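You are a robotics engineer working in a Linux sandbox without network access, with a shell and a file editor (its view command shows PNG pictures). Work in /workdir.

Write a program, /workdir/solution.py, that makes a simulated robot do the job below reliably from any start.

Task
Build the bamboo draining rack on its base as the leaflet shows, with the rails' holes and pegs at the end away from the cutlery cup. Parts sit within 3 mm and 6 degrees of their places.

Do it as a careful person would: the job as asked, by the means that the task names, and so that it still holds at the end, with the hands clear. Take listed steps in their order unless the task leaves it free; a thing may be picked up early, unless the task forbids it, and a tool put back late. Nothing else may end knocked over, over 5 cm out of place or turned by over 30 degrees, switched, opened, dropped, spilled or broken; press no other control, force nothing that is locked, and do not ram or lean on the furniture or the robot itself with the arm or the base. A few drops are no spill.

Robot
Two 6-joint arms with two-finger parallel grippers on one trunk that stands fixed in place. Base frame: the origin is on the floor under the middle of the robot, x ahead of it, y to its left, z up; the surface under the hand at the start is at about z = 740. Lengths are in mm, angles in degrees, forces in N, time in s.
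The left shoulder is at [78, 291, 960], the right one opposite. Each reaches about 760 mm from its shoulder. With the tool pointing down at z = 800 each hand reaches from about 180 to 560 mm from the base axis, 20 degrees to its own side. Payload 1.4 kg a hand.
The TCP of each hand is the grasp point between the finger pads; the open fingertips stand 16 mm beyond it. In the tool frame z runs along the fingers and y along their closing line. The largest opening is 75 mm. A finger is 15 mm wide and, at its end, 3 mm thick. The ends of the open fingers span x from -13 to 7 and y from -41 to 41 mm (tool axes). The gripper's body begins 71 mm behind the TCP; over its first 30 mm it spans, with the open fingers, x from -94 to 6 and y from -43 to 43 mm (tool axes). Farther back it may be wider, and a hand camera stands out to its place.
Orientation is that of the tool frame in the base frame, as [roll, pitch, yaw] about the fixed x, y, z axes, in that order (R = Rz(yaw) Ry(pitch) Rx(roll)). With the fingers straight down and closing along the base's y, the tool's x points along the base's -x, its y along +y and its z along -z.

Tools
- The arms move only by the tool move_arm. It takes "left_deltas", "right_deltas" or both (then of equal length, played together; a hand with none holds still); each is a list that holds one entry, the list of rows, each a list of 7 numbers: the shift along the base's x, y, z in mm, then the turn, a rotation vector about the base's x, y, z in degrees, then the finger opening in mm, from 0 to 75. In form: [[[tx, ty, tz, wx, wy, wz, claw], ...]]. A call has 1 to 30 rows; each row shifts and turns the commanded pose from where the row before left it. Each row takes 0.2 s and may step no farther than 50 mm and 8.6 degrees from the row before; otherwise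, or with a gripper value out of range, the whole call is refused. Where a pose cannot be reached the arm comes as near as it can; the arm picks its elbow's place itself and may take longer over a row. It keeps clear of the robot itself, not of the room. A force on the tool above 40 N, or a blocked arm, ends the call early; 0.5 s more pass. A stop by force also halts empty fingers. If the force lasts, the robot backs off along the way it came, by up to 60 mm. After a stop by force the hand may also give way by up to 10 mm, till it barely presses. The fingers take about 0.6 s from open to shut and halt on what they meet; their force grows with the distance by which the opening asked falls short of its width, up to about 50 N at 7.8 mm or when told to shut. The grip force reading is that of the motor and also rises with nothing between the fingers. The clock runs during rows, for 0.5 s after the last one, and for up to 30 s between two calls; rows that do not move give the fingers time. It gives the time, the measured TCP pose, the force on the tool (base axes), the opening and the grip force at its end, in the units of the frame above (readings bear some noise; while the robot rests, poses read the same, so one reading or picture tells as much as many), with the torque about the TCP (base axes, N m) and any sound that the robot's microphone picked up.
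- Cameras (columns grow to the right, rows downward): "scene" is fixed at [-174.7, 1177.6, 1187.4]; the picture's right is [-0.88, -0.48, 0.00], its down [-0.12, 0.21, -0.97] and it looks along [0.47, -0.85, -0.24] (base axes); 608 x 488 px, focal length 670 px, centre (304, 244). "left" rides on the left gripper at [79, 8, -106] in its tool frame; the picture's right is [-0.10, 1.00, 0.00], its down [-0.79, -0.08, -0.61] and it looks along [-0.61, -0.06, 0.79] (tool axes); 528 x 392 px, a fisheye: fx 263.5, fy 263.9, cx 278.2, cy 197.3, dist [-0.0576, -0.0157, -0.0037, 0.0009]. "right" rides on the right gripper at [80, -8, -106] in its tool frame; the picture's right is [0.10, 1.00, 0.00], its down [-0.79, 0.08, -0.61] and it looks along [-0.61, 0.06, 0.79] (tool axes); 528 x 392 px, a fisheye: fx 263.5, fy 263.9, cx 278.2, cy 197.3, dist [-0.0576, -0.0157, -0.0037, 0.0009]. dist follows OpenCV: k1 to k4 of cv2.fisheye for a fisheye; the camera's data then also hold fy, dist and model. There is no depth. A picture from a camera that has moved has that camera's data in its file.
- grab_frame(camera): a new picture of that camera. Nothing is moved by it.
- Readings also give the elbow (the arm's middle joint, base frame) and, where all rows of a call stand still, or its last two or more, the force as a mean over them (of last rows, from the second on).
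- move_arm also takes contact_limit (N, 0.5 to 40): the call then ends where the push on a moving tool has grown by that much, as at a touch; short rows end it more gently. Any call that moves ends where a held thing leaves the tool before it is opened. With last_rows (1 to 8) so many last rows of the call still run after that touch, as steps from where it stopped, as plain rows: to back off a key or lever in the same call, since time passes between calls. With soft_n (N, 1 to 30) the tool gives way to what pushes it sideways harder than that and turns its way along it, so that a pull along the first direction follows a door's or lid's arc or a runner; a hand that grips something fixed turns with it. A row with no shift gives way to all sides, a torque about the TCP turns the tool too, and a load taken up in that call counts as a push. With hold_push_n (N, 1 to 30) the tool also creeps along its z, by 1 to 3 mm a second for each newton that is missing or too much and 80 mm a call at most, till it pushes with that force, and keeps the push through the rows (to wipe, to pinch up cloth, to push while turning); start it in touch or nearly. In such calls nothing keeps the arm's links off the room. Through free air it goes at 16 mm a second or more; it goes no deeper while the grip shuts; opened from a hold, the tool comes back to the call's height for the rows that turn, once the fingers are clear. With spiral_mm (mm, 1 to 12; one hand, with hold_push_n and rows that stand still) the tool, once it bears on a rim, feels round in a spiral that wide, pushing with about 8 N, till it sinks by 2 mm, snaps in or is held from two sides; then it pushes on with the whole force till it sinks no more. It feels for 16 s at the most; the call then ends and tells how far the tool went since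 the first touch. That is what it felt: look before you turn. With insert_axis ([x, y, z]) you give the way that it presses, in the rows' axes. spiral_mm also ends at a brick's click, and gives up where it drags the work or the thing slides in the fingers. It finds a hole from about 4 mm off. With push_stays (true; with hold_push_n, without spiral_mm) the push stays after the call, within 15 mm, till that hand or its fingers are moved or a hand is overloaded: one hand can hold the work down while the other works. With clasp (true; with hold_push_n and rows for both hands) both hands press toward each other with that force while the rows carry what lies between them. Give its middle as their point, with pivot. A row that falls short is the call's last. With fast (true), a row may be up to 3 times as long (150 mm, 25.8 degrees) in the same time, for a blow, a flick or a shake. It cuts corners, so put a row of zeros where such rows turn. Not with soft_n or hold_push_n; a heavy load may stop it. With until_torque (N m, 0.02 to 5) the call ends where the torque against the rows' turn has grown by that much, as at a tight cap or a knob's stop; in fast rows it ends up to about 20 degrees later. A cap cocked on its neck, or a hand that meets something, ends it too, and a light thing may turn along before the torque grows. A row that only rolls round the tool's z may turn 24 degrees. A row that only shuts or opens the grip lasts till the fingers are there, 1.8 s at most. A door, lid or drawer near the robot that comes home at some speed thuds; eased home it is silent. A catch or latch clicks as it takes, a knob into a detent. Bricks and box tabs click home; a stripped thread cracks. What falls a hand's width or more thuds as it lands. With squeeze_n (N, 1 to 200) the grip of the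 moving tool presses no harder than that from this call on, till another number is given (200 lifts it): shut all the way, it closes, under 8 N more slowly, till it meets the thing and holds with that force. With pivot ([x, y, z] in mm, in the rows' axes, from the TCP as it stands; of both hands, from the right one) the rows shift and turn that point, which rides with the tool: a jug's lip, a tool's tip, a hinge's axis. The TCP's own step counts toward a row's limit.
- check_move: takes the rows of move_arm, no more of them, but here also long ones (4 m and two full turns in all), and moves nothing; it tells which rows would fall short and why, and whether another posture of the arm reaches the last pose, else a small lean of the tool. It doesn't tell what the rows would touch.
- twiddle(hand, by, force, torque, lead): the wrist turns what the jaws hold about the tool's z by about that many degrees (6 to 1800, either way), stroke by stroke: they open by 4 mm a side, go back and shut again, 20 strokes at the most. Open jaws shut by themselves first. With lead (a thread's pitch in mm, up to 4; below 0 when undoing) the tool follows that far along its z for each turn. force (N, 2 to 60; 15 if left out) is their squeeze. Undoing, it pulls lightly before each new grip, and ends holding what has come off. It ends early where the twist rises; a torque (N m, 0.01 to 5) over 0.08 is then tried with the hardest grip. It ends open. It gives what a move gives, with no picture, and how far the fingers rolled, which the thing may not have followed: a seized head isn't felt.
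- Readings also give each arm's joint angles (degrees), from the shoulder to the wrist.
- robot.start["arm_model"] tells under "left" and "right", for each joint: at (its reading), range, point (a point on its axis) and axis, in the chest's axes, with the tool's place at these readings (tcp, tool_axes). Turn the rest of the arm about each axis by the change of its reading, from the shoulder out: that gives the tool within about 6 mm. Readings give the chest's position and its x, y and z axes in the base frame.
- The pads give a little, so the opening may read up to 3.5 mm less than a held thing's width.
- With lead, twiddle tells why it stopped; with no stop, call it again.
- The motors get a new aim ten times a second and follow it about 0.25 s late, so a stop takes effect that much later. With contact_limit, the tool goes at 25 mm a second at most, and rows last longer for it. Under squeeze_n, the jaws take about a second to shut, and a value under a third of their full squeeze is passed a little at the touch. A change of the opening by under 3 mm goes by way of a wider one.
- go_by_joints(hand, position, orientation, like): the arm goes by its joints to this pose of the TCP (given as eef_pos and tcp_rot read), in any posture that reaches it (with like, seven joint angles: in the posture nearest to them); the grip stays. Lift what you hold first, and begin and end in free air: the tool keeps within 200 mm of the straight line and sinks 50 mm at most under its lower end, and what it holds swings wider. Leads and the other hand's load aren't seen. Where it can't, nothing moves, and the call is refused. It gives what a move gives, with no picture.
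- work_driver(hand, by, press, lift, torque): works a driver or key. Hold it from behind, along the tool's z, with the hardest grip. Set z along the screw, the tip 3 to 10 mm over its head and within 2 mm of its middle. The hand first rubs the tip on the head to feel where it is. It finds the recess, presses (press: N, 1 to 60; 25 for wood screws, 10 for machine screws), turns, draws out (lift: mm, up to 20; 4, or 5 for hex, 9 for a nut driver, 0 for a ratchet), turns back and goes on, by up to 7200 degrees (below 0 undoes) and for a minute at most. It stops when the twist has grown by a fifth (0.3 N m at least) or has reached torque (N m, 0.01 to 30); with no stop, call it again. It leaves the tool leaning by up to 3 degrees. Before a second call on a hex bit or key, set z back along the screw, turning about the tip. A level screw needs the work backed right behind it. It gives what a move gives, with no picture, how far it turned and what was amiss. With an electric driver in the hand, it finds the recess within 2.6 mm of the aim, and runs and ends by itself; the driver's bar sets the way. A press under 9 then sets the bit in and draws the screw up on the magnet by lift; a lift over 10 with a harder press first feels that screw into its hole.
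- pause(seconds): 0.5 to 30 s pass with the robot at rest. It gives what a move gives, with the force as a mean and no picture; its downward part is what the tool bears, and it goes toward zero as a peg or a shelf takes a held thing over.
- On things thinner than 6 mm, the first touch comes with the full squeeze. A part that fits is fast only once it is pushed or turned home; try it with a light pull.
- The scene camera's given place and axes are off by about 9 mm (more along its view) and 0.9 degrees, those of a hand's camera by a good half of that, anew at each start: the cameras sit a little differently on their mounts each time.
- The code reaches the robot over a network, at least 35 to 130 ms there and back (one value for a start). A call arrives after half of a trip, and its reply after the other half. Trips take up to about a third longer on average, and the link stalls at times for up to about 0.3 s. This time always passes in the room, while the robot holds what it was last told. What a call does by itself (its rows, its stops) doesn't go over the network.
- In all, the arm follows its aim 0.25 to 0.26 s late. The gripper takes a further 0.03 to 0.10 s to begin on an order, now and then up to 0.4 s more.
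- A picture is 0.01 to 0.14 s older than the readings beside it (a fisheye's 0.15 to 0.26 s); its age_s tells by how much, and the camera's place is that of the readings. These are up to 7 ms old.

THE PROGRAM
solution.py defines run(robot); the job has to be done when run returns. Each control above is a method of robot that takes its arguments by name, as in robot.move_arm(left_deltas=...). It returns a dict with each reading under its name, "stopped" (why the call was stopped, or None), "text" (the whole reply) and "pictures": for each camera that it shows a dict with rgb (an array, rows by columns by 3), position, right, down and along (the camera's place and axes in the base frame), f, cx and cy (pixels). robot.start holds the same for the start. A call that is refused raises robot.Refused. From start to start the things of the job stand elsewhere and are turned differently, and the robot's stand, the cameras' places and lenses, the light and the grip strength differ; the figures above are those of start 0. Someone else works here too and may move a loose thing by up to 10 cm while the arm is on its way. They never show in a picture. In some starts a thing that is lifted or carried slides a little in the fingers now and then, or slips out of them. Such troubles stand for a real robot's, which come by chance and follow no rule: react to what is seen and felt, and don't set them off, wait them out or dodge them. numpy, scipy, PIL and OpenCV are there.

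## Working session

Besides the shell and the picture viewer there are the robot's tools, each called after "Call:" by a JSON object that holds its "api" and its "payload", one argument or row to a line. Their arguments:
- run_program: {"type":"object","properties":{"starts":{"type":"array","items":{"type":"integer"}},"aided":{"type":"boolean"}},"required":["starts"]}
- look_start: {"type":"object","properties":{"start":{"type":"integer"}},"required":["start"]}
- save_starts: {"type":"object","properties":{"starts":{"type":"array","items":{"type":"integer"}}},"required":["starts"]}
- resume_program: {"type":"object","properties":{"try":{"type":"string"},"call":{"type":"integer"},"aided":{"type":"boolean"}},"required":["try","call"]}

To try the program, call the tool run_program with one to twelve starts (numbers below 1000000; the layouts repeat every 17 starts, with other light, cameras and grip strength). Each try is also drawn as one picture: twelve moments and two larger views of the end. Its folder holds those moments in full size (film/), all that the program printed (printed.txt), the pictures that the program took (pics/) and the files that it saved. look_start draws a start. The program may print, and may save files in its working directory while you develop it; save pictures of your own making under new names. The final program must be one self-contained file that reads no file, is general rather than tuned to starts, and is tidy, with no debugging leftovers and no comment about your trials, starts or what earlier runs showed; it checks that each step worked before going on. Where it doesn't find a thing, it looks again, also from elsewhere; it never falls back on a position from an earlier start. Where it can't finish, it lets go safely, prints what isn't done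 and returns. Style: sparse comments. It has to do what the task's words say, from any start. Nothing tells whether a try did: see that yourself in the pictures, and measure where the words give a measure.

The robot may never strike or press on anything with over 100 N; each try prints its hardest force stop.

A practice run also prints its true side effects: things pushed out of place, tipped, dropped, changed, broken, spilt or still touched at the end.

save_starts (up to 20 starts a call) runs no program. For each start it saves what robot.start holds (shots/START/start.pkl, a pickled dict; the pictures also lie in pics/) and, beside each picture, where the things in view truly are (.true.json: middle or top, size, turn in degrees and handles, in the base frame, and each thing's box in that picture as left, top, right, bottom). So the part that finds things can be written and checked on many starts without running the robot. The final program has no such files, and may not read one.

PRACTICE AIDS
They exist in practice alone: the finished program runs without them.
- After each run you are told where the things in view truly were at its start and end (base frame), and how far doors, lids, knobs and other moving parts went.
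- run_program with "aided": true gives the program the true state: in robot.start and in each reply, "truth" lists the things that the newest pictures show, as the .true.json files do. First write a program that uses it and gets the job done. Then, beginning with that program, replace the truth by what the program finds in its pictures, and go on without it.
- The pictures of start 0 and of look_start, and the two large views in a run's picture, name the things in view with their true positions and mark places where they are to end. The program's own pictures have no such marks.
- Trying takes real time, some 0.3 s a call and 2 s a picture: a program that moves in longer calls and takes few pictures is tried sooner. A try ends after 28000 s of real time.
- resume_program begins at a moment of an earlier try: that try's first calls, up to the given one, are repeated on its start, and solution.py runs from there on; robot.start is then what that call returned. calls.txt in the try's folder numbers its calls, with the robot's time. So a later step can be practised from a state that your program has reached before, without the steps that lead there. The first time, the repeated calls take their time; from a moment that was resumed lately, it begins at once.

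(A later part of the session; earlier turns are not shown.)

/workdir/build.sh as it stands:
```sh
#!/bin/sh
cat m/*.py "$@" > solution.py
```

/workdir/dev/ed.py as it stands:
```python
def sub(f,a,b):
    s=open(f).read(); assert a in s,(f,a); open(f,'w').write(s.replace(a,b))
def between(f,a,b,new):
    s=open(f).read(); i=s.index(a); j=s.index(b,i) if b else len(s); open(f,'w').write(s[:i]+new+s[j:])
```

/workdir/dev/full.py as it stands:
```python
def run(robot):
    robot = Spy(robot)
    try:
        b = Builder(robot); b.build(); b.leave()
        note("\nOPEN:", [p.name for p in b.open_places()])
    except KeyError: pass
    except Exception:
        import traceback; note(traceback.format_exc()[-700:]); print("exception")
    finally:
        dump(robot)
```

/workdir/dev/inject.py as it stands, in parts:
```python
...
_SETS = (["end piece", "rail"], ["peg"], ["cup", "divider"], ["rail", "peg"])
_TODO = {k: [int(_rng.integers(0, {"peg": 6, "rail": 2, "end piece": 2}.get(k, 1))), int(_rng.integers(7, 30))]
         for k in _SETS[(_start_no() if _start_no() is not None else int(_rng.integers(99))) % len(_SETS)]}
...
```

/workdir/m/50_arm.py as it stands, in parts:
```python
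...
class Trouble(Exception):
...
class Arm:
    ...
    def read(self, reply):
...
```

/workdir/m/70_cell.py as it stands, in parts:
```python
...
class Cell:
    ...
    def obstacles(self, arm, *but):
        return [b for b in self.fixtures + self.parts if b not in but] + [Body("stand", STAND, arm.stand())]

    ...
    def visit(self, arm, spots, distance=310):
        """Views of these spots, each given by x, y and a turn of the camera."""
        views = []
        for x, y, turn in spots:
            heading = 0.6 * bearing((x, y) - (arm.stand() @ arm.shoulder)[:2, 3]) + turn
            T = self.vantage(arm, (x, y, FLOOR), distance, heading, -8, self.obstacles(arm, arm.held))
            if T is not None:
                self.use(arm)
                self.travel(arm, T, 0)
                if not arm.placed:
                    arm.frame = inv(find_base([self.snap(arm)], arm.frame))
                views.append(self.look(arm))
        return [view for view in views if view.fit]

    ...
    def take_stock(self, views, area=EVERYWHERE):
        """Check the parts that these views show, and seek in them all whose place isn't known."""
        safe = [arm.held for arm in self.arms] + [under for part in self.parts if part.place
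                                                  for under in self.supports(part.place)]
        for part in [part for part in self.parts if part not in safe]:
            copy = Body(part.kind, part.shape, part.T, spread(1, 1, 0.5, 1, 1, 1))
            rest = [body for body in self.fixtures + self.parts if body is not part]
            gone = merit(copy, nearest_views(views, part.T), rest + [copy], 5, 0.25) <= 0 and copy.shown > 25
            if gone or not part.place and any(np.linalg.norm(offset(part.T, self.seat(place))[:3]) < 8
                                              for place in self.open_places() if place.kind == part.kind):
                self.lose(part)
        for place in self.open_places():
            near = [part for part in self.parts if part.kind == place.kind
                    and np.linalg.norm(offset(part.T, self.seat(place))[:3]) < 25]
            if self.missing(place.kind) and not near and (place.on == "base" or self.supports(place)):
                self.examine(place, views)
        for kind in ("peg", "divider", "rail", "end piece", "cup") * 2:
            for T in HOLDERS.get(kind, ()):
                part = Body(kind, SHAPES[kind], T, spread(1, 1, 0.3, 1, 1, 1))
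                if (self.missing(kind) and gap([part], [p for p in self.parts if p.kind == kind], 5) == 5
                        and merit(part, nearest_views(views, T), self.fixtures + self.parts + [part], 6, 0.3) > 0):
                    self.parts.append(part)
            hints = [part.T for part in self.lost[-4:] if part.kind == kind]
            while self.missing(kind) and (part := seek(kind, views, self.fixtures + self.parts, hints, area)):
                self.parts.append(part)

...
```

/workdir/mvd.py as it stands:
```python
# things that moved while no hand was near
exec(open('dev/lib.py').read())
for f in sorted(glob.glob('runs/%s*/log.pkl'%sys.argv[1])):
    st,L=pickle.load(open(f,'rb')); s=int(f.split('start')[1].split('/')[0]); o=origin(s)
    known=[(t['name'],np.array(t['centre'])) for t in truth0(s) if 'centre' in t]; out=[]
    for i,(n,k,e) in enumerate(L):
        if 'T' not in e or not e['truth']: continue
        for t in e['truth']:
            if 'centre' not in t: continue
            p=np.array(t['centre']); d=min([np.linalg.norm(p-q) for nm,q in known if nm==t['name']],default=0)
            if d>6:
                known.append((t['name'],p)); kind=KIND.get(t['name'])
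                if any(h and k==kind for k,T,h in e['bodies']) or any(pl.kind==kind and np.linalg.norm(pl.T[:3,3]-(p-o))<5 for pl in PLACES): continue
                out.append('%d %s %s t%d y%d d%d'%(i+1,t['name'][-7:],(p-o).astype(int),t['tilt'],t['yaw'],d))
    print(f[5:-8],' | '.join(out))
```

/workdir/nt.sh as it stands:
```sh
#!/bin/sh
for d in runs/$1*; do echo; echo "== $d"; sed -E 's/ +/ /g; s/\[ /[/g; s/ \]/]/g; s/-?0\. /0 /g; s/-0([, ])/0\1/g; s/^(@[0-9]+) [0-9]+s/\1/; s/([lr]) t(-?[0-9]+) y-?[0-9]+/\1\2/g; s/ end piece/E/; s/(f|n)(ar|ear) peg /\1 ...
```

Call:
{"api": "run_program", "payload": {
  "starts": [72,81,69,70,71,77,80,82],
  "aided": true
}}

```text
start 72: the program ran to its end; ended at 1 s after 4 calls; force stops 0; side effects: none; picture: runs/015_start72/film.png
truly, at the start (base frame, mm): bamboo end piece middle [339.0, -35.0, 774.0], turned -180.0 degrees; drilled bamboo rail middle [404.0, 375.0, 768.0], turned 0.0 degrees; brown peg middle [469.0, -40.0, 794.0], turned 90.0 degrees; brown peg middle [524.0, -40.0, 794.0], turned 90.0 degrees; brown peg middle [469.0, -90.0, 794.0], turned 90.0 degrees; bamboo end piece middle [268.0, 233.0, 774.0], turned -82.0 degrees; drilled bamboo rail middle [455.0, 456.0, 768.0], turned 169.0 degrees; brown peg middle [524.0, -90.0, 794.0], turned 90.0 degrees; brown peg middle [469.0, -140.0, 794.0], turned 90.0 degrees; brown peg middle [524.0, -140.0, 794.0], turned 90.0 degrees; cutlery cup middle [314.0, -160.0, 794.0], turned -90.0 degrees; cup divider middle [389.0, -160.0, 804.0], turned -90.0 degrees; rack base middle [424.0, 165.0, 760.0], turned -90.0 degrees; white parts board middle [404.0, 165.0, 755.0], turned -90.0 degrees; rack leaflet middle [703.0, 131.0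, 873.0], turned -84.0 degrees
truly, at the end (base frame, mm): bamboo end piece middle [339.0, -35.0, 774.0], turned -180.0 degrees; drilled bamboo rail middle [404.0, 375.0, 768.0], turned 0.0 degrees; brown peg middle [469.0, -40.0, 794.0], turned 90.0 degrees; brown peg middle [524.0, -40.0, 794.0], turned 90.0 degrees; brown peg middle [469.0, -90.0, 794.0], turned 90.0 degrees; bamboo end piece middle [268.0, 233.0, 774.0], turned -82.0 degrees; drilled bamboo rail middle [455.0, 456.0, 768.0], turned 169.0 degrees; brown peg middle [524.0, -90.0, 794.0], turned 90.0 degrees; brown peg middle [469.0, -140.0, 794.0], turned 90.0 degrees; brown peg middle [524.0, -140.0, 794.0], turned 90.0 degrees; cutlery cup middle [314.0, -160.0, 794.0], turned -90.0 degrees; cup divider middle [389.0, -160.0, 804.0], turned -90.0 degrees; rack base middle [424.0, 165.0, 760.0], turned -90.0 degrees; white parts board middle [404.0, 165.0, 755.0], turned -90.0 degrees; rack leaflet middle [703.0, 131.0, 873.0], turned -84.0 degrees
exception
cpu 2 s, sim 0 s, calls 4

start 81: the program ran to its end; ended at 1 s after 4 calls; force stops 0; side effects: none; picture: runs/015_start81/film.png
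truly, at the start (base frame, mm): bamboo end piece middle [278.0, -131.0, 774.0], turned 71.0 degrees; drilled bamboo rail middle [413.0, 233.0, 768.0], turned 163.0 degrees; brown peg middle [469.0, -190.0, 794.0], turned 90.0 degrees; brown peg middle [524.0, -190.0, 794.0], turned 90.0 degrees; brown peg middle [469.0, -240.0, 794.0], turned 90.0 degrees; bamboo end piece middle [621.0, -297.0, 762.0], turned -71.0 degrees; drilled bamboo rail middle [412.0, 359.0, 768.0], turned -6.0 degrees; brown peg middle [524.0, -240.0, 794.0], turned 90.0 degrees; brown peg middle [469.0, -290.0, 794.0], turned 90.0 degrees; brown peg middle [524.0, -290.0, 794.0], turned 90.0 degrees; cutlery cup middle [314.0, -310.0, 794.0], turned -90.0 degrees; cup divider middle [389.0, -310.0, 804.0], turned -90.0 degrees; rack base middle [424.0, 15.0, 760.0], turned -90.0 degrees; white parts board middle [404.0, 15.0, 755.0], turned -90.0 degrees; rack leaflet middle [683.0, 48.0, 873.0], turned -91.0 degrees
truly, at the end (base frame, mm): bamboo end piece middle [278.0, -131.0, 774.0], turned 71.0 degrees; drilled bamboo rail middle [413.0, 233.0, 768.0], turned 163.0 degrees; brown peg middle [469.0, -190.0, 794.0], turned 90.0 degrees; brown peg middle [524.0, -190.0, 794.0], turned 90.0 degrees; brown peg middle [469.0, -240.0, 794.0], turned 90.0 degrees; bamboo end piece middle [621.0, -297.0, 762.0], turned -71.0 degrees; drilled bamboo rail middle [412.0, 359.0, 768.0], turned -6.0 degrees; brown peg middle [524.0, -240.0, 794.0], turned 90.0 degrees; brown peg middle [469.0, -290.0, 794.0], turned 90.0 degrees; brown peg middle [524.0, -290.0, 794.0], turned 90.0 degrees; cutlery cup middle [314.0, -310.0, 794.0], turned -90.0 degrees; cup divider middle [389.0, -310.0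, 804.0], turned -90.0 degrees; rack base middle [424.0, 15.0, 760.0], turned -90.0 degrees; white parts board middle [404.0, 15.0, 755.0], turned -90.0 degrees; rack leaflet middle [683.0, 48.0, 873.0], turned -91.0 degrees
exception
cpu 2 s, sim 0 s, calls 4

start 69: the program ran to its end; ended at 1 s after 4 calls; force stops 0; side effects: none; picture: runs/015_start69/film.png
truly, at the start (base frame, mm): bamboo end piece middle [284.0, 39.0, 774.0], turned 65.0 degrees; drilled bamboo rail middle [404.0, 225.0, 768.0], turned 0.0 degrees; brown peg middle [469.0, -190.0, 794.0], turned 90.0 degrees; brown peg middle [524.0, -190.0, 794.0], turned 90.0 degrees; brown peg middle [469.0, -240.0, 794.0], turned 90.0 degrees; bamboo end piece middle [517.0, -385.0, 770.0], turned -35.0 degrees; drilled bamboo rail middle [435.0, 360.0, 768.0], turned -3.0 degrees; brown peg middle [524.0, -240.0, 794.0], turned 90.0 degrees; brown peg middle [469.0, -290.0, 794.0], turned 90.0 degrees; brown peg middle [524.0, -290.0, 794.0], turned 90.0 degrees; cutlery cup middle [314.0, -310.0, 794.0], turned -90.0 degrees; cup divider middle [389.0, -310.0, 804.0], turned -90.0 degrees; rack base middle [424.0, 15.0, 760.0], turned -90.0 degrees; white parts board middle [404.0, 15.0, 755.0], turned -90.0 degrees; rack leaflet middle [692.0, 100.0, 873.0], turned -94.0 degrees
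truly, at the end (base frame, mm): bamboo end piece middle [284.0, 39.0, 774.0], turned 65.0 degrees; drilled bamboo rail middle [404.0, 225.0, 768.0], turned 0.0 degrees; brown peg middle [469.0, -190.0, 794.0], turned 90.0 degrees; brown peg middle [524.0, -190.0, 794.0], turned 90.0 degrees; brown peg middle [469.0, -240.0, 794.0], turned 90.0 degrees; bamboo end piece middle [517.0, -385.0, 770.0], turned -35.0 degrees; drilled bamboo rail middle [435.0, 360.0, 768.0], turned -3.0 degrees; brown peg middle [524.0, -240.0, 794.0], turned 90.0 degrees; brown peg middle [469.0, -290.0, 794.0], turned 90.0 degrees; brown peg middle [524.0, -290.0, 794.0], turned 90.0 degrees; cutlery cup middle [314.0, -310.0, 794.0], turned -90.0 degrees; cup divider middle [389.0, -310.0, 804.0], turned -90.0 degrees; rack base middle [424.0, 15.0, 760.0], turned -90.0 degrees; white parts board middle [404.0, 15.0, 755.0], turned -90.0 degrees; rack leaflet middle [692.0, 100.0, 873.0], turned -94.0 degrees
exception
cpu 2 s, sim 0 s, calls 4

start 70: the program ran to its end; ended at 1 s after 4 calls; force stops 0; side effects: none; picture: runs/015_start70/film.png
truly, at the start (base frame, mm): bamboo end piece middle [371.0, -395.0, 762.0], turned -12.0 degrees; drilled bamboo rail middle [454.0, 225.0, 768.0], turned 0.0 degrees; brown peg middle [519.0, -190.0, 794.0], turned 90.0 degrees; brown peg middle [574.0, -190.0, 794.0], turned 90.0 degrees; brown peg middle [519.0, -240.0, 794.0], turned 90.0 degrees; bamboo end piece middle [277.0, -239.0, 762.0], turned -96.0 degrees; drilled bamboo rail middle [454.0, 300.0, 768.0], turned 0.0 degrees; brown peg middle [574.0, -240.0, 794.0], turned 90.0 degrees; brown peg middle [519.0, -290.0, 794.0], turned 90.0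 degrees; brown peg middle [574.0, -290.0, 794.0], turned 90.0 degrees; cutlery cup middle [364.0, -310.0, 794.0], turned -90.0 degrees; cup divider middle [439.0, -310.0, 804.0], turned -90.0 degrees; rack base middle [474.0, 15.0, 760.0], turned -90.0 degrees; white parts board middle [454.0, 15.0, 755.0], turned -90.0 degrees
truly, at the end (base frame, mm): bamboo end piece middle [371.0, -395.0, 762.0], turned -12.0 degrees; drilled bamboo rail middle [454.0, 225.0, 768.0], turned 0.0 degrees; brown peg middle [519.0, -190.0, 794.0], turned 90.0 degrees; brown peg middle [574.0, -190.0, 794.0], turned 90.0 degrees; brown peg middle [519.0, -240.0, 794.0], turned 90.0 degrees; bamboo end piece middle [277.0, -239.0, 762.0], turned -96.0 degrees; drilled bamboo rail middle [454.0, 300.0, 768.0], turned 0.0 degrees; brown peg middle [574.0, -240.0, 794.0], turned 90.0 degrees; brown peg middle [519.0, -290.0, 794.0], turned 90.0 degrees; brown peg middle [574.0, -290.0, 794.0], turned 90.0 degrees; cutlery cup middle [364.0, -310.0, 794.0], turned -90.0 degrees; cup divider middle [439.0, -310.0, 804.0], turned -90.0 degrees; rack base middle [474.0, 15.0, 760.0], turned -90.0 degrees; white parts board middle [454.0, 15.0, 755.0], turned -90.0 degrees
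exception
cpu 2 s, sim 0 s, calls 4

start 71: the program ran to its end; ended at 2 s after 4 calls; force stops 0; side effects: none; picture: runs/015_start71/film.png
truly, at the start (base frame, mm): bamboo end piece middle [297.0, -116.0, 774.0], turned -74.0 degrees; drilled bamboo rail middle [404.0, 275.0, 768.0], turned 0.0 degrees; brown peg middle [469.0, -140.0, 794.0], turned 90.0 degrees; brown peg middle [524.0, -140.0, 794.0], turned 90.0 degrees; brown peg middle [469.0, -190.0, 794.0], turned 90.0 degrees; bamboo end piece middle [497.0, -345.0, 746.0], turned -163.0 degrees; drilled bamboo rail middle [366.0, 348.0, 768.0], turned 171.0 degrees; brown peg middle [524.0, -190.0, 794.0], turned 90.0 degrees; brown peg middle [469.0, -240.0, 794.0], turned 90.0 degrees; brown peg middle [524.0, -240.0, 794.0], turned 90.0 degrees; cutlery cup middle [314.0, -260.0, 794.0], turned -90.0 degrees; cup divider middle [389.0, -260.0, 804.0], turned -90.0 degrees; rack base middle [424.0, 65.0, 760.0], turned -90.0 degrees; white parts board middle [404.0, 65.0, 755.0], turned -90.0 degrees; rack leaflet middle [701.0, -6.0, 873.0], turned -84.0 degrees
truly, at the end (base frame, mm): bamboo end piece middle [297.0, -116.0, 774.0], turned -74.0 degrees; drilled bamboo rail middle [404.0, 275.0, 768.0], turned 0.0 degrees; brown peg middle [469.0, -140.0, 794.0], turned 90.0 degrees; brown peg middle [524.0, -140.0, 794.0], turned 90.0 degrees; brown peg middle [469.0, -190.0, 794.0], turned 90.0 degrees; bamboo end piece middle [497.0, -345.0, 746.0], turned -163.0 degrees; drilled bamboo rail middle [366.0, 348.0, 768.0], turned 171.0 degrees; brown peg middle [524.0, -190.0, 794.0], turned 90.0 degrees; brown peg middle [469.0, -240.0, 794.0], turned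 90.0 degrees; brown peg middle [524.0, -240.0, 794.0], turned 90.0 degrees; cutlery cup middle [314.0, -260.0, 794.0], turned -90.0 degrees; cup divider middle [389.0, -260.0, 804.0], turned -90.0 degrees; rack base middle [424.0, 65.0, 760.0], turned -90.0 degrees; white parts board middle [404.0, 65.0, 755.0], turned -90.0 degrees; rack leaflet middle [701.0, -6.0, 873.0], turned -84.0 degrees
exception
cpu 3 s, sim 0 s, calls 4

start 77: the program ran to its end; ended at 1 s after 4 calls; force stops 0; side effects: none; picture: runs/015_start77/film.png
truly, at the start (base frame, mm): bamboo end piece middle [320.0, 18.0, 774.0], turned -120.0 degrees; drilled bamboo rail middle [454.0, 275.0, 768.0], turned 0.0 degrees; brown peg middle [519.0, -140.0, 794.0], turned 90.0 degrees; brown peg middle [574.0, -140.0, 794.0], turned 90.0 degrees; brown peg middle [519.0, -190.0, 794.0], turned 90.0 degrees; bamboo end piece middle [636.0, -289.0, 746.0], turned 98.0 degrees; drilled bamboo rail middle [437.0, 329.0, 768.0], turned 172.0 degrees; brown peg middle [574.0, -190.0, 794.0], turned 90.0 degrees; brown peg middle [519.0, -240.0, 794.0], turned 90.0 degrees; brown peg middle [574.0, -240.0, 794.0], turned 90.0 degrees; cutlery cup middle [364.0, -260.0, 794.0], turned -90.0 degrees; cup divider middle [439.0, -260.0, 804.0], turned -90.0 degrees; rack base middle [474.0, 65.0, 760.0], turned -90.0 degrees; white parts board middle [454.0, 65.0, 755.0], turned -90.0 degrees
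truly, at the end (base frame, mm): bamboo end piece middle [320.0, 18.0, 774.0], turned -120.0 degrees; drilled bamboo rail middle [454.0, 275.0, 768.0], turned 0.0 degrees; brown peg middle [519.0, -140.0, 794.0], turned 90.0 degrees; brown peg middle [574.0, -140.0, 794.0], turned 90.0 degrees; brown peg middle [519.0, -190.0, 794.0], turned 90.0 degrees; bamboo end piece middle [636.0, -289.0, 746.0], turned 98.0 degrees; drilled bamboo rail middle [437.0, 329.0, 768.0], turned 172.0 degrees; brown peg middle [574.0, -190.0, 794.0], turned 90.0 degrees; brown peg middle [519.0, -240.0, 794.0], turned 90.0 degrees; brown peg middle [574.0, -240.0, 794.0], turned 90.0 degrees; cutlery cup middle [364.0, -260.0, 794.0], turned -90.0 degrees; cup divider middle [439.0, -260.0, 804.0], turned -90.0 degrees; rack base middle [474.0, 65.0, 760.0], turned -90.0 degrees; white parts board middle [454.0, 65.0, 755.0], turned -90.0 degrees
exception
cpu 2 s, sim 0 s, calls 4

start 80: the program ran to its end; ended at 2 s after 4 calls; force stops 0; side effects: none; picture: runs/015_start80/film.png
truly, at the start (base frame, mm): bamboo end piece middle [309.0, -331.0, 774.0], turned -97.0 degrees; drilled bamboo rail middle [454.0, 225.0, 768.0], turned 0.0 degrees; brown peg middle [519.0, -190.0, 794.0], turned 90.0 degrees; brown peg middle [574.0, -190.0, 794.0], turned 90.0 degrees; brown peg middle [519.0, -240.0, 794.0], turned 90.0 degrees; bamboo end piece middle [389.0, -240.0, 774.0], turned 180.0 degrees; drilled bamboo rail middle [493.0, 324.0, 768.0], turned 20.0 degrees; brown peg middle [574.0, -240.0, 794.0], turned 90.0 degrees; brown peg middle [519.0, -290.0, 794.0], turned 90.0 degrees; brown peg middle [574.0, -290.0, 794.0], turned 90.0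 degrees; cutlery cup middle [364.0, -310.0, 794.0], turned -90.0 degrees; cup divider middle [439.0, -310.0, 804.0], turned -90.0 degrees; rack base middle [474.0, 15.0, 760.0], turned -90.0 degrees; white parts board middle [454.0, 15.0, 755.0], turned -90.0 degrees; rack leaflet middle [739.0, 5.0, 873.0], turned -85.0 degrees
truly, at the end (base frame, mm): bamboo end piece middle [309.0, -331.0, 774.0], turned -97.0 degrees; drilled bamboo rail middle [454.0, 225.0, 768.0], turned 0.0 degrees; brown peg middle [519.0, -190.0, 794.0], turned 90.0 degrees; brown peg middle [574.0, -190.0, 794.0], turned 90.0 degrees; brown peg middle [519.0, -240.0, 794.0], turned 90.0 degrees; bamboo end piece middle [389.0, -240.0, 774.0], turned 180.0 degrees; drilled bamboo rail middle [493.0, 324.0, 768.0], turned 20.0 degrees; brown peg middle [574.0, -240.0, 794.0], turned 90.0 degrees; brown peg middle [519.0, -290.0, 794.0], turned 90.0 degrees; brown peg middle [574.0, -290.0, 794.0], turned 90.0 degrees; cutlery cup middle [364.0, -310.0, 794.0], turned -90.0 degrees; cup divider middle [439.0, -310.0, 804.0], turned -90.0 degrees; rack base middle [474.0, 15.0, 760.0], turned -90.0 degrees; white parts board middle [454.0, 15.0, 755.0], turned -90.0 degrees; rack leaflet middle [739.0, 5.0, 873.0], turned -85.0 degrees
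exception
cpu 2 s, sim 0 s, calls 4

start 82: the program ran to its end; ended at 2 s after 4 calls; force stops 0; side effects: none; picture: runs/015_start82/film.png
truly, at the start (base frame, mm): bamboo end piece middle [263.0, -69.0, 774.0], turned 180.0 degrees; drilled bamboo rail middle [354.0, 325.0, 768.0], turned 0.0 degrees; brown peg middle [419.0, -90.0, 794.0], turned 90.0 degrees; brown peg middle [474.0, -90.0, 794.0], turned 90.0 degrees; brown peg middle [419.0, -140.0, 794.0], turned 90.0 degrees; bamboo end piece middle [289.0, -140.0, 774.0], turned 180.0 degrees; drilled bamboo rail middle [354.0, 400.0, 768.0], turned 0.0 degrees; brown peg middle [474.0, -140.0, 794.0], turned 90.0 degrees; brown peg middle [419.0, -190.0, 794.0], turned 90.0 degrees; brown peg middle [474.0, -190.0, 794.0], turned 90.0 degrees; cutlery cup middle [226.0, -219.0, 794.0], turned 121.0 degrees; cup divider middle [339.0, -210.0, 804.0], turned -90.0 degrees; rack base middle [374.0, 115.0, 760.0], turned -90.0 degrees; white parts board middle [354.0, 115.0, 755.0], turned -90.0 degrees; rack leaflet middle [661.0, 102.0, 873.0], turned -97.0 degrees
truly, at the end (base frame, mm): bamboo end piece middle [263.0, -69.0, 774.0], turned 180.0 degrees; drilled bamboo rail middle [354.0, 325.0, 768.0], turned 0.0 degrees; brown peg middle [419.0, -90.0, 794.0], turned 90.0 degrees; brown peg middle [474.0, -90.0, 794.0], turned 90.0 degrees; brown peg middle [419.0, -140.0, 794.0], turned 90.0 degrees; bamboo end piece middle [289.0, -140.0, 774.0], turned 180.0 degrees; drilled bamboo rail middle [354.0, 400.0, 768.0], turned 0.0 degrees; brown peg middle [474.0, -140.0, 794.0], turned 90.0 degrees; brown peg middle [419.0, -190.0, 794.0], turned 90.0 degrees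; brown peg middle [474.0, -190.0, 794.0], turned 90.0 degrees; cutlery cup middle [226.0, -219.0, 794.0], turned 121.0 degrees; cup divider middle [339.0, -210.0, 804.0], turned -90.0 degrees; rack base middle [374.0, 115.0, 760.0], turned -90.0 degrees; white parts board middle [354.0, 115.0, 755.0], turned -90.0 degrees; rack leaflet middle [661.0, 102.0, 873.0], turned -97.0 degrees
exception
cpu 3 s, sim 0 s, calls 4
```

```bash
cd /workdir && cat runs/015_start72/notes.txt; echo; head -c 60 runs/015_start81/notes.txt
```

```text
72 {'end piece': [1, 26], 'rail': [1, 7]}  1314, in take_stock
    while self.missing(kind) and (part := seek(kind, views, self.fixtures + self.parts, hints, area)):
                                          ~~~~^^^^^^^^^^^^^^^^^^^^^^^^^^^^^^^^^^^^^^^^^^^^^^^^^^^^^^
  File "solution.py", line 742, in seek
    tries = [tried(T, spread(7, 7, 4, 3, 3, 6), 16) for T in guesses(kind, views, bodies, area, 3) + hints]
                                                             ~~~~~~~^^^^^^^^^^^^^^^^^^^^^^^^^^^^^^
  File "solution.py", line 644, in guesses
    like, seen = np.moveaxis([sample(maps, view.pixels(grid + (0, 0, z))) for view, maps in pictures], -1, 0)
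    ^^^^^^^^^^
ValueError: not enough values to unpack (expected 2, got 0)
 
81 {'peg': [0, 16]}  1314, in take_stock
    while self.miss
```

```bash
cd /workdir && cat > e.py <<'E'
exec(open('dev/ed.py').read())
f='m/70_cell.py'
sub(f,'heading, -8, self.obstacles(arm, arm.held))','heading, -8)')
sub(f,'''        safe = [arm.held''','''        if not views:
            raise Trouble("the base wasn't seen")
        safe = [arm.held''')
E
python e.py; ./build.sh dev/hooks.py dev/inject.py dev/full.py
```

```text
(no output)
```

Call:
{"api": "run_program", "payload": {
  "starts": [72],
  "aided": true
}}

```text
start 72: the program ran to its end; ended at 628 s after 325 calls; force stops 0; side effects: none; picture: runs/016_start72/film.png
truly, at the start (base frame, mm): bamboo end piece middle [339.0, -35.0, 774.0], turned -180.0 degrees; drilled bamboo rail middle [404.0, 375.0, 768.0], turned 0.0 degrees; brown peg middle [469.0, -40.0, 794.0], turned 90.0 degrees; brown peg middle [524.0, -40.0, 794.0], turned 90.0 degrees; brown peg middle [469.0, -90.0, 794.0], turned 90.0 degrees; bamboo end piece middle [268.0, 233.0, 774.0], turned -82.0 degrees; drilled bamboo rail middle [455.0, 456.0, 768.0], turned 169.0 degrees; brown peg middle [524.0, -90.0, 794.0], turned 90.0 degrees; brown peg middle [469.0, -140.0, 794.0], turned 90.0 degrees; brown peg middle [524.0, -140.0, 794.0], turned 90.0 degrees; cutlery cup middle [314.0, -160.0, 794.0], turned -90.0 degrees; cup divider middle [389.0, -160.0, 804.0], turned -90.0 degrees; rack base middle [424.0, 165.0, 760.0], turned -90.0 degrees; white parts board middle [404.0, 165.0, 755.0], turned -90.0 degrees; rack leaflet middle [703.0, 131.0, 873.0], turned -84.0 degrees
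truly, at the end (base frame, mm): bamboo end piece middle [426.0, 290.0, 778.0], turned 180.0 degrees; drilled bamboo rail middle [384.0, 164.0, 797.0], turned -90.0 degrees; brown peg middle [468.0, 255.0, 837.0], turned 135.0 degrees; brown peg middle [468.0, 210.0, 837.0], turned 120.0 degrees; brown peg middle [468.0, 165.0, 837.0], turned 135.0 degrees; bamboo end piece middle [425.0, 40.0, 778.0], turned 0.0 degrees; drilled bamboo rail middle [468.0, 165.0, 797.0], turned -90.0 degrees; brown peg middle [384.0, 254.0, 837.0], turned 121.0 degrees; brown peg middle [384.0, 209.0, 837.0], turned 135.0 degrees; brown peg middle [384.0, 164.0, 837.0], turned 120.0 degrees; cutlery cup middle [425.0, 97.0, 798.0], turned -90.0 degrees; cup divider middle [426.0, 97.0, 812.0], turned 0.0 degrees; rack base middle [425.0, 165.0, 760.0], turned -90.0 degrees; white parts board middle [404.0, 165.0, 755.0], turned -90.0 degrees
the end piece slipped out of the left hand
the rail slipped out of the left hand
cpu 52 s, sim 628 s, calls 325
```

```bash
cd /workdir && cat > n2.sh <<'E'
#!/bin/sh
./nt.sh $1 ${2:-260} | sed -E 's/ ok0\.[5-9] //g; s/@[0-9]+ [fn]p[123] 12 [lr][0-9]+>[lr][0-9]+//g; s/stock 4 missing \[\]//g; s/runs.[0-9]+_start//; s/\*-?[0-2],-?[0-2] ?/*/g; s/GRIP2 [0-9]+ \[-?[0-3][.0-9]* -?[0-3][.0-9]* -?[0-3][.0-9]*\]//g; s/stock ([0-9]+) missing /s\1/g; s/ +/ /g'
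E
chmod +x n2.sh; ./n2.sh 016; python mvd.py 016
```

```text
== 72
72 {'end piece': [1, 26], 'rail': [1, 7]} s8[] @24 leftE 12 l0>l0 *@43 rightE 12 l0>l0 DROP end piece [0 -125. 809.] 
TROUBLE 53 theE slipped out of the left hand @63 nR 20 l0>l0 *@82 fR 20 l0>l0 DROP rail [33. 293. 834.] 
TROUBLE 96 the rail slipped out of the left hand @106 fR 20 l0>l0 * ********* ** ** ** * * *@280 cup 52 l19>l19 *@300 divider 3 l40>l39 *s2[] OPEN: [] 
016_start72 
```

```bash
cd /workdir && sed -i 's/integers(7, 30)/integers(12, 24)/' dev/inject.py && ./build.sh dev/hooks.py dev/inject.py dev/full.py; cat pk.py; ./nt.sh 016 | grep -o '@1[24][0-9] fp.\{200\}'
```

```text
# pk.py RUN a b : est pose of the held part after each move
exec(open('dev/lib.py').read())
st,L=load(sys.argv[1]); G=None; f=lambda v,d=1:' '.join('%.*f'%(d,x) for x in v)
for i,(n,k,e) in enumerate(L[:int(sys.argv[3])]):
    if 'T' in e:
        H=[(kd,T) for kd,T,h in e['bodies'] if h]; B=e['bodies'][0][1]
        if H and np.linalg.norm(offset(e['tcp'],H[0][1])[:3])<90: G=inv(e['tcp'])@H[0][1]; lo=SHAPES[H[0][0]].lo[2]
    if i+1>=int(sys.argv[2]) and 'want' in e and e['want'][2,3]<e['t0'][2,3]:
        T=inv(B)@e['got']@G; W=inv(B)@e['want']@G
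        print(i+1,'want',f(apply(W,(0,0,lo))),'| got',f(apply(T,(0,0,lo))),'up',f(np.degrees(T[:2,2])),'yaw %.1f'%np.degrees(np.arctan2(T[1,0],T[0,0])),'F',f(e[e['hand']+'_ft_force'],0),'base',f(offset(B,np.eye(4))[[0,1,5]]))
@126 fp1 12 l20>l20 *0,-1 *2,0 *1,0 *0,-1 *1,-1 *1,-1 *1,0 *0,1 *-1,1 ok0.7  @170 fp2 12 l29>l30 *0,-1 *1,0 GRIP2 189 [2. 2.9 -0.9] *2,-1 *1,-1 ok0.8  @199 fp3 12 l30>l30 *1,-2 *0,0 ok0.7  @221 np1 12 l39>l3
```

Call:
{"api": "run_program", "payload": {
  "starts": [81,69,70,71,77,80,82,84],
  "aided": true
}}

```text
start 81: the program ran to its end; ended at 328 s after 158 calls; force stops 0; side effects: drain end0 is still touched; drain peg1 is still touched; picture: runs/017_start81/film.png
truly, at the start (base frame, mm): bamboo end piece middle [278.0, -131.0, 774.0], turned 71.0 degrees; drilled bamboo rail middle [413.0, 233.0, 768.0], turned 163.0 degrees; brown peg middle [469.0, -190.0, 794.0], turned 90.0 degrees; brown peg middle [524.0, -190.0, 794.0], turned 90.0 degrees; brown peg middle [469.0, -240.0, 794.0], turned 90.0 degrees; bamboo end piece middle [621.0, -297.0, 762.0], turned -71.0 degrees; drilled bamboo rail middle [412.0, 359.0, 768.0], turned -6.0 degrees; brown peg middle [524.0, -240.0, 794.0], turned 90.0 degrees; brown peg middle [469.0, -290.0, 794.0], turned 90.0 degrees; brown peg middle [524.0, -290.0, 794.0], turned 90.0 degrees; cutlery cup middle [314.0, -310.0, 794.0], turned -90.0 degrees; cup divider middle [389.0, -310.0, 804.0], turned -90.0 degrees; rack base middle [424.0, 15.0, 760.0], turned -90.0 degrees; white parts board middle [404.0, 15.0, 755.0], turned -90.0 degrees; rack leaflet middle [683.0, 48.0, 873.0], turned -91.0 degrees
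truly, at the end (base frame, mm): bamboo end piece middle [593.0, -206.0, 839.0], turned -15.0 degrees; drilled bamboo rail middle [413.0, 233.0, 768.0], turned 163.0 degrees; brown peg middle [469.0, -190.0, 794.0], turned 90.0 degrees; brown peg middle [519.0, -187.0, 796.0], turned 99.0 degrees; brown peg middle [469.0, -240.0, 794.0], turned 90.0 degrees; bamboo end piece middle [424.0, 140.0, 778.0], turned 0.0 degrees; drilled bamboo rail middle [432.0, 315.0, 768.0], turned 0.0 degrees; brown peg middle [524.0, -240.0, 794.0], turned 90.0 degrees; brown peg middle [469.0, -290.0, 794.0], turned 90.0 degrees; brown peg middle [524.0, -290.0, 794.0], turned 90.0 degrees; cutlery cup middle [314.0, -310.0, 794.0], turned -90.0 degrees; cup divider middle [389.0, -310.0, 804.0], turned -90.0 degrees; rack base middle [424.0, 15.0, 760.0], turned -90.0 degrees; white parts board middle [404.0, 15.0, 755.0], turned -90.0 degrees; rack leaflet middle [683.0, 48.0, 873.0], turned -91.0 degrees
no free way for the left arm
no rail can be grasped
no rail can be grasped
no rail can be grasped
no rail can be grasped
no rail can be grasped
no rail can be grasped
cpu 48 s, sim 328 s, calls 158

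start 69: the program ran to its end; ended at 342 s after 143 calls; force stops 0; side effects: drain rail1 is still touched; picture: runs/017_start69/film.png
truly, at the start (base frame, mm): bamboo end piece middle [284.0, 39.0, 774.0], turned 65.0 degrees; drilled bamboo rail middle [404.0, 225.0, 768.0], turned 0.0 degrees; brown peg middle [469.0, -190.0, 794.0], turned 90.0 degrees; brown peg middle [524.0, -190.0, 794.0], turned 90.0 degrees; brown peg middle [469.0, -240.0, 794.0], turned 90.0 degrees; bamboo end piece middle [517.0, -385.0, 770.0], turned -35.0 degrees; drilled bamboo rail middle [435.0, 360.0, 768.0], turned -3.0 degrees; brown peg middle [524.0, -240.0, 794.0], turned 90.0 degrees; brown peg middle [469.0, -290.0, 794.0], turned 90.0 degrees; brown peg middle [524.0, -290.0, 794.0], turned 90.0 degrees; cutlery cup middle [314.0, -310.0, 794.0], turned -90.0 degrees; cup divider middle [389.0, -310.0, 804.0], turned -90.0 degrees; rack base middle [424.0, 15.0, 760.0], turned -90.0 degrees; white parts board middle [404.0, 15.0, 755.0], turned -90.0 degrees; rack leaflet middle [692.0, 100.0, 873.0], turned -94.0 degrees
truly, at the end (base frame, mm): bamboo end piece middle [425.0, 140.0, 778.0], turned 180.0 degrees; drilled bamboo rail middle [382.0, 15.0, 797.0], turned -90.0 degrees; brown peg middle [469.0, -190.0, 794.0], turned 90.0 degrees; brown peg middle [524.0, -190.0, 794.0], turned 90.0 degrees; brown peg middle [469.0, -240.0, 794.0], turned 90.0 degrees; bamboo end piece middle [424.0, -110.0, 778.0], turned 0.0 degrees; drilled bamboo rail middle [544.0, 103.0, 820.0], turned -106.0 degrees; brown peg middle [524.0, -240.0, 794.0], turned 90.0 degrees; brown peg middle [469.0, -290.0, 794.0], turned 90.0 degrees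; brown peg middle [524.0, -290.0, 794.0], turned 90.0 degrees; cutlery cup middle [314.0, -310.0, 794.0], turned -90.0 degrees; cup divider middle [389.0, -310.0, 804.0], turned -90.0 degrees; rack leaflet middle [692.0, 100.0, 873.0], turned -94.0 degrees; rack base middle [424.0, 15.0, 760.0], turned -90.0 degrees; white parts board middle [404.0, 15.0, 755.0], turned -90.0 degrees; red napkin middle [612.0, 530.0, 755.0], its own corners [[661.0, 568.0, 741.0], [715.0, 516.0, 741.0], [564.0, 431.0, 746.0], [530.0, 632.0, 741.0]], 35% lying open
STOP 72 stopped in row 8 (left hand): the held thing left the tool; the commanded pose is now the measured one
the rail slipped out of the left hand
exception
cpu 33 s, sim 342 s, calls 143

start 70: the program ran to its end; ended at 875 s after 443 calls; force stops 0; side effects: drain peg1 is still touched; picture: runs/017_start70/film.png
truly, at the start (base frame, mm): bamboo end piece middle [371.0, -395.0, 762.0], turned -12.0 degrees; drilled bamboo rail middle [454.0, 225.0, 768.0], turned 0.0 degrees; brown peg middle [519.0, -190.0, 794.0], turned 90.0 degrees; brown peg middle [574.0, -190.0, 794.0], turned 90.0 degrees; brown peg middle [519.0, -240.0, 794.0], turned 90.0 degrees; bamboo end piece middle [277.0, -239.0, 762.0], turned -96.0 degrees; drilled bamboo rail middle [454.0, 300.0, 768.0], turned 0.0 degrees; brown peg middle [574.0, -240.0, 794.0], turned 90.0 degrees; brown peg middle [519.0, -290.0, 794.0], turned 90.0 degrees; brown peg middle [574.0, -290.0, 794.0], turned 90.0 degrees; cutlery cup middle [364.0, -310.0, 794.0], turned -90.0 degrees; cup divider middle [439.0, -310.0, 804.0], turned -90.0 degrees; rack base middle [474.0, 15.0, 760.0], turned -90.0 degrees; white parts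 board middle [454.0, 15.0, 755.0], turned -90.0 degrees
truly, at the end (base frame, mm): bamboo end piece middle [475.0, -110.0, 778.0], turned 0.0 degrees; drilled bamboo rail middle [433.0, 15.0, 797.0], turned -90.0 degrees; brown peg middle [522.0, 60.0, 838.0], turned 120.0 degrees; brown peg middle [524.0, 103.0, 838.0], turned 122.0 degrees; brown peg middle [433.0, 15.0, 837.0], turned 135.0 degrees; bamboo end piece middle [475.0, 140.0, 778.0], turned 0.0 degrees; drilled bamboo rail middle [517.0, 15.0, 798.0], turned -90.0 degrees; brown peg middle [433.0, 105.0, 837.0], turned 135.0 degrees; brown peg middle [523.0, 15.0, 838.0], turned 120.0 degrees; brown peg middle [434.0, 60.0, 837.0], turned 150.0 degrees; cutlery cup middle [475.0, -53.0, 798.0], turned 90.0 degrees; cup divider middle [336.0, -193.0, 774.0], turned 60.0 degrees; rack base middle [474.0, 15.0, 760.0], turned -90.0 degrees; white parts board middle [454.0, 15.0, 755.0], turned -90.0 degrees; rack leaflet middle [757.0, 64.0, 873.0], turned -90.0 degrees; red napkin middle [662.0, 530.0, 755.0], its own corners [[711.0, 568.0, 741.0], [765.0, 516.0, 741.0], [614.0, 431.0, 746.0], [580.0, 632.0, 741.0]], 35% lying open
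the cup slipped out of the right hand
the divider slipped out of the right hand
no divider was found
no divider was found
no divider was found
no divider was found
no peg was found
cpu 133 s, sim 875 s, calls 443

start 71: the program ran to its end; ended at 607 s after 303 calls; force stops 0; side effects: drain peg5 is still touched; picture: runs/017_start71/film.png
truly, at the start (base frame, mm): bamboo end piece middle [297.0, -116.0, 774.0], turned -74.0 degrees; drilled bamboo rail middle [404.0, 275.0, 768.0], turned 0.0 degrees; brown peg middle [469.0, -140.0, 794.0], turned 90.0 degrees; brown peg middle [524.0, -140.0, 794.0], turned 90.0 degrees; brown peg middle [469.0, -190.0, 794.0], turned 90.0 degrees; bamboo end piece middle [497.0, -345.0, 746.0], turned -163.0 degrees; drilled bamboo rail middle [366.0, 348.0, 768.0], turned 171.0 degrees; brown peg middle [524.0, -190.0, 794.0], turned 90.0 degrees; brown peg middle [469.0, -240.0, 794.0], turned 90.0 degrees; brown peg middle [524.0, -240.0, 794.0], turned 90.0 degrees; cutlery cup middle [314.0, -260.0, 794.0], turned -90.0 degrees; cup divider middle [389.0, -260.0, 804.0], turned -90.0 degrees; rack base middle [424.0, 65.0, 760.0], turned -90.0 degrees; white parts board middle [404.0, 65.0, 755.0], turned -90.0 degrees; rack leaflet middle [701.0, -6.0, 873.0], turned -84.0 degrees
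truly, at the end (base frame, mm): bamboo end piece middle [425.0, -60.0, 778.0], turned 180.0 degrees; drilled bamboo rail middle [383.0, 66.0, 797.0], turned -90.0 degrees; brown peg middle [467.0, 155.0, 837.0], turned 121.0 degrees; brown peg middle [574.0, 154.0, 746.0], turned -164.0 degrees; brown peg middle [467.0, 110.0, 837.0], turned 105.0 degrees; bamboo end piece middle [425.0, 190.0, 778.0], turned 180.0 degrees; drilled bamboo rail middle [467.0, 65.0, 797.0], turned -90.0 degrees; brown peg middle [384.0, 156.0, 837.0], turned 147.0 degrees; brown peg middle [467.0, 65.0, 837.0], turned 120.0 degrees; brown peg middle [391.0, 177.0, 884.0], turned 143.0 degrees; cutlery cup middle [314.0, -260.0, 794.0], turned -90.0 degrees; cup divider middle [389.0, -260.0, 804.0], turned -90.0 degrees; rack base middle [425.0, 65.0, 760.0], turned -90.0 degrees; white parts board middle [404.0, 65.0, 755.0], turned -90.0 degrees; rack leaflet middle [701.0, -6.0, 873.0], turned -84.0 degrees
weak view 49 0.0
the rail slipped out of the left hand
the peg slipped out of the right hand
exception
cpu 69 s, sim 607 s, calls 303

start 77: the program ran to its end; ended at 797 s after 402 calls; force stops 0; side effects: none; picture: runs/017_start77/film.png
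truly, at the start (base frame, mm): bamboo end piece middle [320.0, 18.0, 774.0], turned -120.0 degrees; drilled bamboo rail middle [454.0, 275.0, 768.0], turned 0.0 degrees; brown peg middle [519.0, -140.0, 794.0], turned 90.0 degrees; brown peg middle [574.0, -140.0, 794.0], turned 90.0 degrees; brown peg middle [519.0, -190.0, 794.0], turned 90.0 degrees; bamboo end piece middle [636.0, -289.0, 746.0], turned 98.0 degrees; drilled bamboo rail middle [437.0, 329.0, 768.0], turned 172.0 degrees; brown peg middle [574.0, -190.0, 794.0], turned 90.0 degrees; brown peg middle [519.0, -240.0, 794.0], turned 90.0 degrees; brown peg middle [574.0, -240.0, 794.0], turned 90.0 degrees; cutlery cup middle [364.0, -260.0, 794.0], turned -90.0 degrees; cup divider middle [439.0, -260.0, 804.0], turned -90.0 degrees; rack base middle [474.0, 65.0, 760.0], turned -90.0 degrees; white parts board middle [454.0, 65.0, 755.0], turned -90.0 degrees
truly, at the end (base frame, mm): bamboo end piece middle [475.0, -59.0, 778.0], turned 180.0 degrees; drilled bamboo rail middle [433.0, 66.0, 797.0], turned -90.0 degrees; brown peg middle [433.0, 66.0, 837.0], turned -56.0 degrees; brown peg middle [517.0, 156.0, 837.0], turned 121.0 degrees; brown peg middle [518.0, 66.0, 837.0], turned 150.0 degrees; bamboo end piece middle [475.0, 191.0, 778.0], turned 0.0 degrees; drilled bamboo rail middle [517.0, 66.0, 797.0], turned -90.0 degrees; brown peg middle [517.0, 111.0, 837.0], turned 135.0 degrees; brown peg middle [433.0, 156.0, 837.0], turned 91.0 degrees; brown peg middle [433.0, 111.0, 837.0], turned 166.0 degrees; cutlery cup middle [475.0, -2.0, 798.0], turned -90.0 degrees; cup divider middle [476.0, -2.0, 812.0], turned -180.0 degrees; rack base middle [475.0, 65.0, 760.0], turned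 -90.0 degrees; white parts board middle [454.0, 65.0, 755.0], turned -90.0 degrees
the peg slipped out of the left hand
the near peg 3 doesn't go in
the cup isn't where it was
cpu 69 s, sim 797 s, calls 402

start 80: the program ran to its end; ended at 778 s after 397 calls; force stops 0; side effects: none; picture: runs/017_start80/film.png
truly, at the start (base frame, mm): bamboo end piece middle [309.0, -331.0, 774.0], turned -97.0 degrees; drilled bamboo rail middle [454.0, 225.0, 768.0], turned 0.0 degrees; brown peg middle [519.0, -190.0, 794.0], turned 90.0 degrees; brown peg middle [574.0, -190.0, 794.0], turned 90.0 degrees; brown peg middle [519.0, -240.0, 794.0], turned 90.0 degrees; bamboo end piece middle [389.0, -240.0, 774.0], turned 180.0 degrees; drilled bamboo rail middle [493.0, 324.0, 768.0], turned 20.0 degrees; brown peg middle [574.0, -240.0, 794.0], turned 90.0 degrees; brown peg middle [519.0, -290.0, 794.0], turned 90.0 degrees; brown peg middle [574.0, -290.0, 794.0], turned 90.0 degrees; cutlery cup middle [364.0, -310.0, 794.0], turned -90.0 degrees; cup divider middle [439.0, -310.0, 804.0], turned -90.0 degrees; rack base middle [474.0, 15.0, 760.0], turned -90.0 degrees; white parts board middle [454.0, 15.0, 755.0], turned -90.0 degrees; rack leaflet middle [739.0, 5.0, 873.0], turned -85.0 degrees
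truly, at the end (base frame, mm): bamboo end piece middle [475.0, -108.0, 778.0], turned 180.0 degrees; drilled bamboo rail middle [433.0, 17.0, 797.0], turned -90.0 degrees; brown peg middle [518.0, 62.0, 837.0], turned 105.0 degrees; brown peg middle [518.0, 107.0, 837.0], turned 120.0 degrees; brown peg middle [434.0, 107.0, 837.0], turned 120.0 degrees; bamboo end piece middle [475.0, 142.0, 778.0], turned 180.0 degrees; drilled bamboo rail middle [518.0, 17.0, 797.0], turned -90.0 degrees; brown peg middle [434.0, 62.0, 837.0], turned 135.0 degrees; brown peg middle [518.0, 17.0, 837.0], turned 135.0 degrees; brown peg middle [433.0, 17.0, 837.0], turned 105.0 degrees; cutlery cup middle [475.0, -52.0, 798.0], turned -90.0 degrees; cup divider middle [475.0, -52.0, 812.0], turned 0.0 degrees
the end piece slipped out of the right hand
the left arm was stopped: out of reach
the rail slipped out of the left hand
cpu 77 s, sim 778 s, calls 397

start 82: the program ran to its end; ended at 771 s after 387 calls; force stops 0; side effects: none; picture: runs/017_start82/film.png
truly, at the start (base frame, mm): bamboo end piece middle [263.0, -69.0, 774.0], turned 180.0 degrees; drilled bamboo rail middle [354.0, 325.0, 768.0], turned 0.0 degrees; brown peg middle [419.0, -90.0, 794.0], turned 90.0 degrees; brown peg middle [474.0, -90.0, 794.0], turned 90.0 degrees; brown peg middle [419.0, -140.0, 794.0], turned 90.0 degrees; bamboo end piece middle [289.0, -140.0, 774.0], turned 180.0 degrees; drilled bamboo rail middle [354.0, 400.0, 768.0], turned 0.0 degrees; brown peg middle [474.0, -140.0, 794.0], turned 90.0 degrees; brown peg middle [419.0, -190.0, 794.0], turned 90.0 degrees; brown peg middle [474.0, -190.0, 794.0], turned 90.0 degrees; cutlery cup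 middle [226.0, -219.0, 794.0], turned 121.0 degrees; cup divider middle [339.0, -210.0, 804.0], turned -90.0 degrees; rack base middle [374.0, 115.0, 760.0], turned -90.0 degrees; white parts board middle [354.0, 115.0, 755.0], turned -90.0 degrees; rack leaflet middle [661.0, 102.0, 873.0], turned -97.0 degrees
truly, at the end (base frame, mm): bamboo end piece middle [375.0, 241.0, 778.0], turned 180.0 degrees; drilled bamboo rail middle [333.0, 115.0, 797.0], turned -90.0 degrees; brown peg middle [417.0, 161.0, 837.0], turned 118.0 degrees; brown peg middle [333.0, 206.0, 837.0], turned 135.0 degrees; brown peg middle [417.0, 206.0, 837.0], turned 135.0 degrees; bamboo end piece middle [375.0, -9.0, 778.0], turned 0.0 degrees; drilled bamboo rail middle [417.0, 116.0, 797.0], turned -90.0 degrees; brown peg middle [333.0, 160.0, 837.0], turned 150.0 degrees; brown peg middle [417.0, 116.0, 837.0], turned 120.0 degrees; brown peg middle [333.0, 115.0, 837.0], turned 150.0 degrees; cutlery cup middle [375.0, 48.0, 798.0], turned -90.0 degrees; cup divider middle [375.0, 48.0, 812.0], turned 0.0 degrees; rack base middle [374.0, 115.0, 760.0], turned -90.0 degrees; white parts board middle [354.0, 115.0, 755.0], turned -90.0 degrees; red napkin middle [562.0, 630.0, 755.0], its own corners [[611.0, 668.0, 741.0], [665.0, 616.0, 741.0], [514.0, 531.0, 746.0], [480.0, 732.0, 741.0]], 35% lying open
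the far rail wasn't seen to sit home
the right arm was stopped: out of reach
weak view 143 0.0
weak view 152 0.0
the cup slipped out of the left hand
the divider slipped out of the right hand
cpu 80 s, sim 771 s, calls 387

start 84: the program ran to its end; ended at 481 s after 226 calls; force stops 0; side effects: drain end1 is still touched; picture: runs/017_start84/film.png
truly, at the start (base frame, mm): bamboo end piece middle [389.0, -185.0, 774.0], turned 180.0 degrees; drilled bamboo rail middle [454.0, 225.0, 768.0], turned 0.0 degrees; brown peg middle [519.0, -190.0, 794.0], turned 90.0 degrees; brown peg middle [574.0, -190.0, 794.0], turned 90.0 degrees; brown peg middle [519.0, -240.0, 794.0], turned 90.0 degrees; bamboo end piece middle [290.0, -174.0, 762.0], turned -87.0 degrees; drilled bamboo rail middle [421.0, 294.0, 768.0], turned 14.0 degrees; brown peg middle [574.0, -240.0, 794.0], turned 90.0 degrees; brown peg middle [519.0, -290.0, 794.0], turned 90.0 degrees; brown peg middle [574.0, -290.0, 794.0], turned 90.0 degrees; cutlery cup middle [364.0, -310.0, 794.0], turned -90.0 degrees; cup divider middle [439.0, -310.0, 804.0], turned -90.0 degrees; white parts board middle [454.0, 15.0, 755.0], turned -90.0 degrees; rack base middle [474.0, 15.0, 760.0], turned -90.0 degrees
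truly, at the end (base frame, mm): bamboo end piece middle [475.0, 140.0, 778.0], turned 180.0 degrees; drilled bamboo rail middle [454.0, 225.0, 768.0], turned 0.0 degrees; brown peg middle [519.0, -190.0, 794.0], turned 90.0 degrees; brown peg middle [574.0, -190.0, 794.0], turned 90.0 degrees; brown peg middle [519.0, -240.0, 794.0], turned 90.0 degrees; bamboo end piece middle [454.0, -152.0, 809.0], turned 175.0 degrees; drilled bamboo rail middle [421.0, 294.0, 768.0], turned 14.0 degrees; brown peg middle [574.0, -240.0, 794.0], turned 90.0 degrees; brown peg middle [519.0, -290.0, 794.0], turned 90.0 degrees; brown peg middle [574.0, -290.0, 794.0], turned 90.0 degrees; cutlery cup middle [364.0, -310.0, 794.0], turned -90.0 degrees; cup divider middle [439.0, -310.0, 804.0], turned -90.0 degrees; white parts board middle [454.0, 15.0, 755.0], turned -90.0 degrees; rack base middle [474.0, 15.0, 760.0], turned -90.0 degrees; rack leaflet middle [764.0, 63.0, 873.0], turned -85.0 degrees
the end piece slipped out of the left hand
the left arm was stopped: out of reach
the left end piece wasn't seen to sit home
the end piece isn't where it was
the end piece isn't where it was
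weak view 181 0.0
the end piece isn't where it was
weak view 195 0.0
the end piece isn't where it was
cpu 93 s, sim 480 s, calls 226
```

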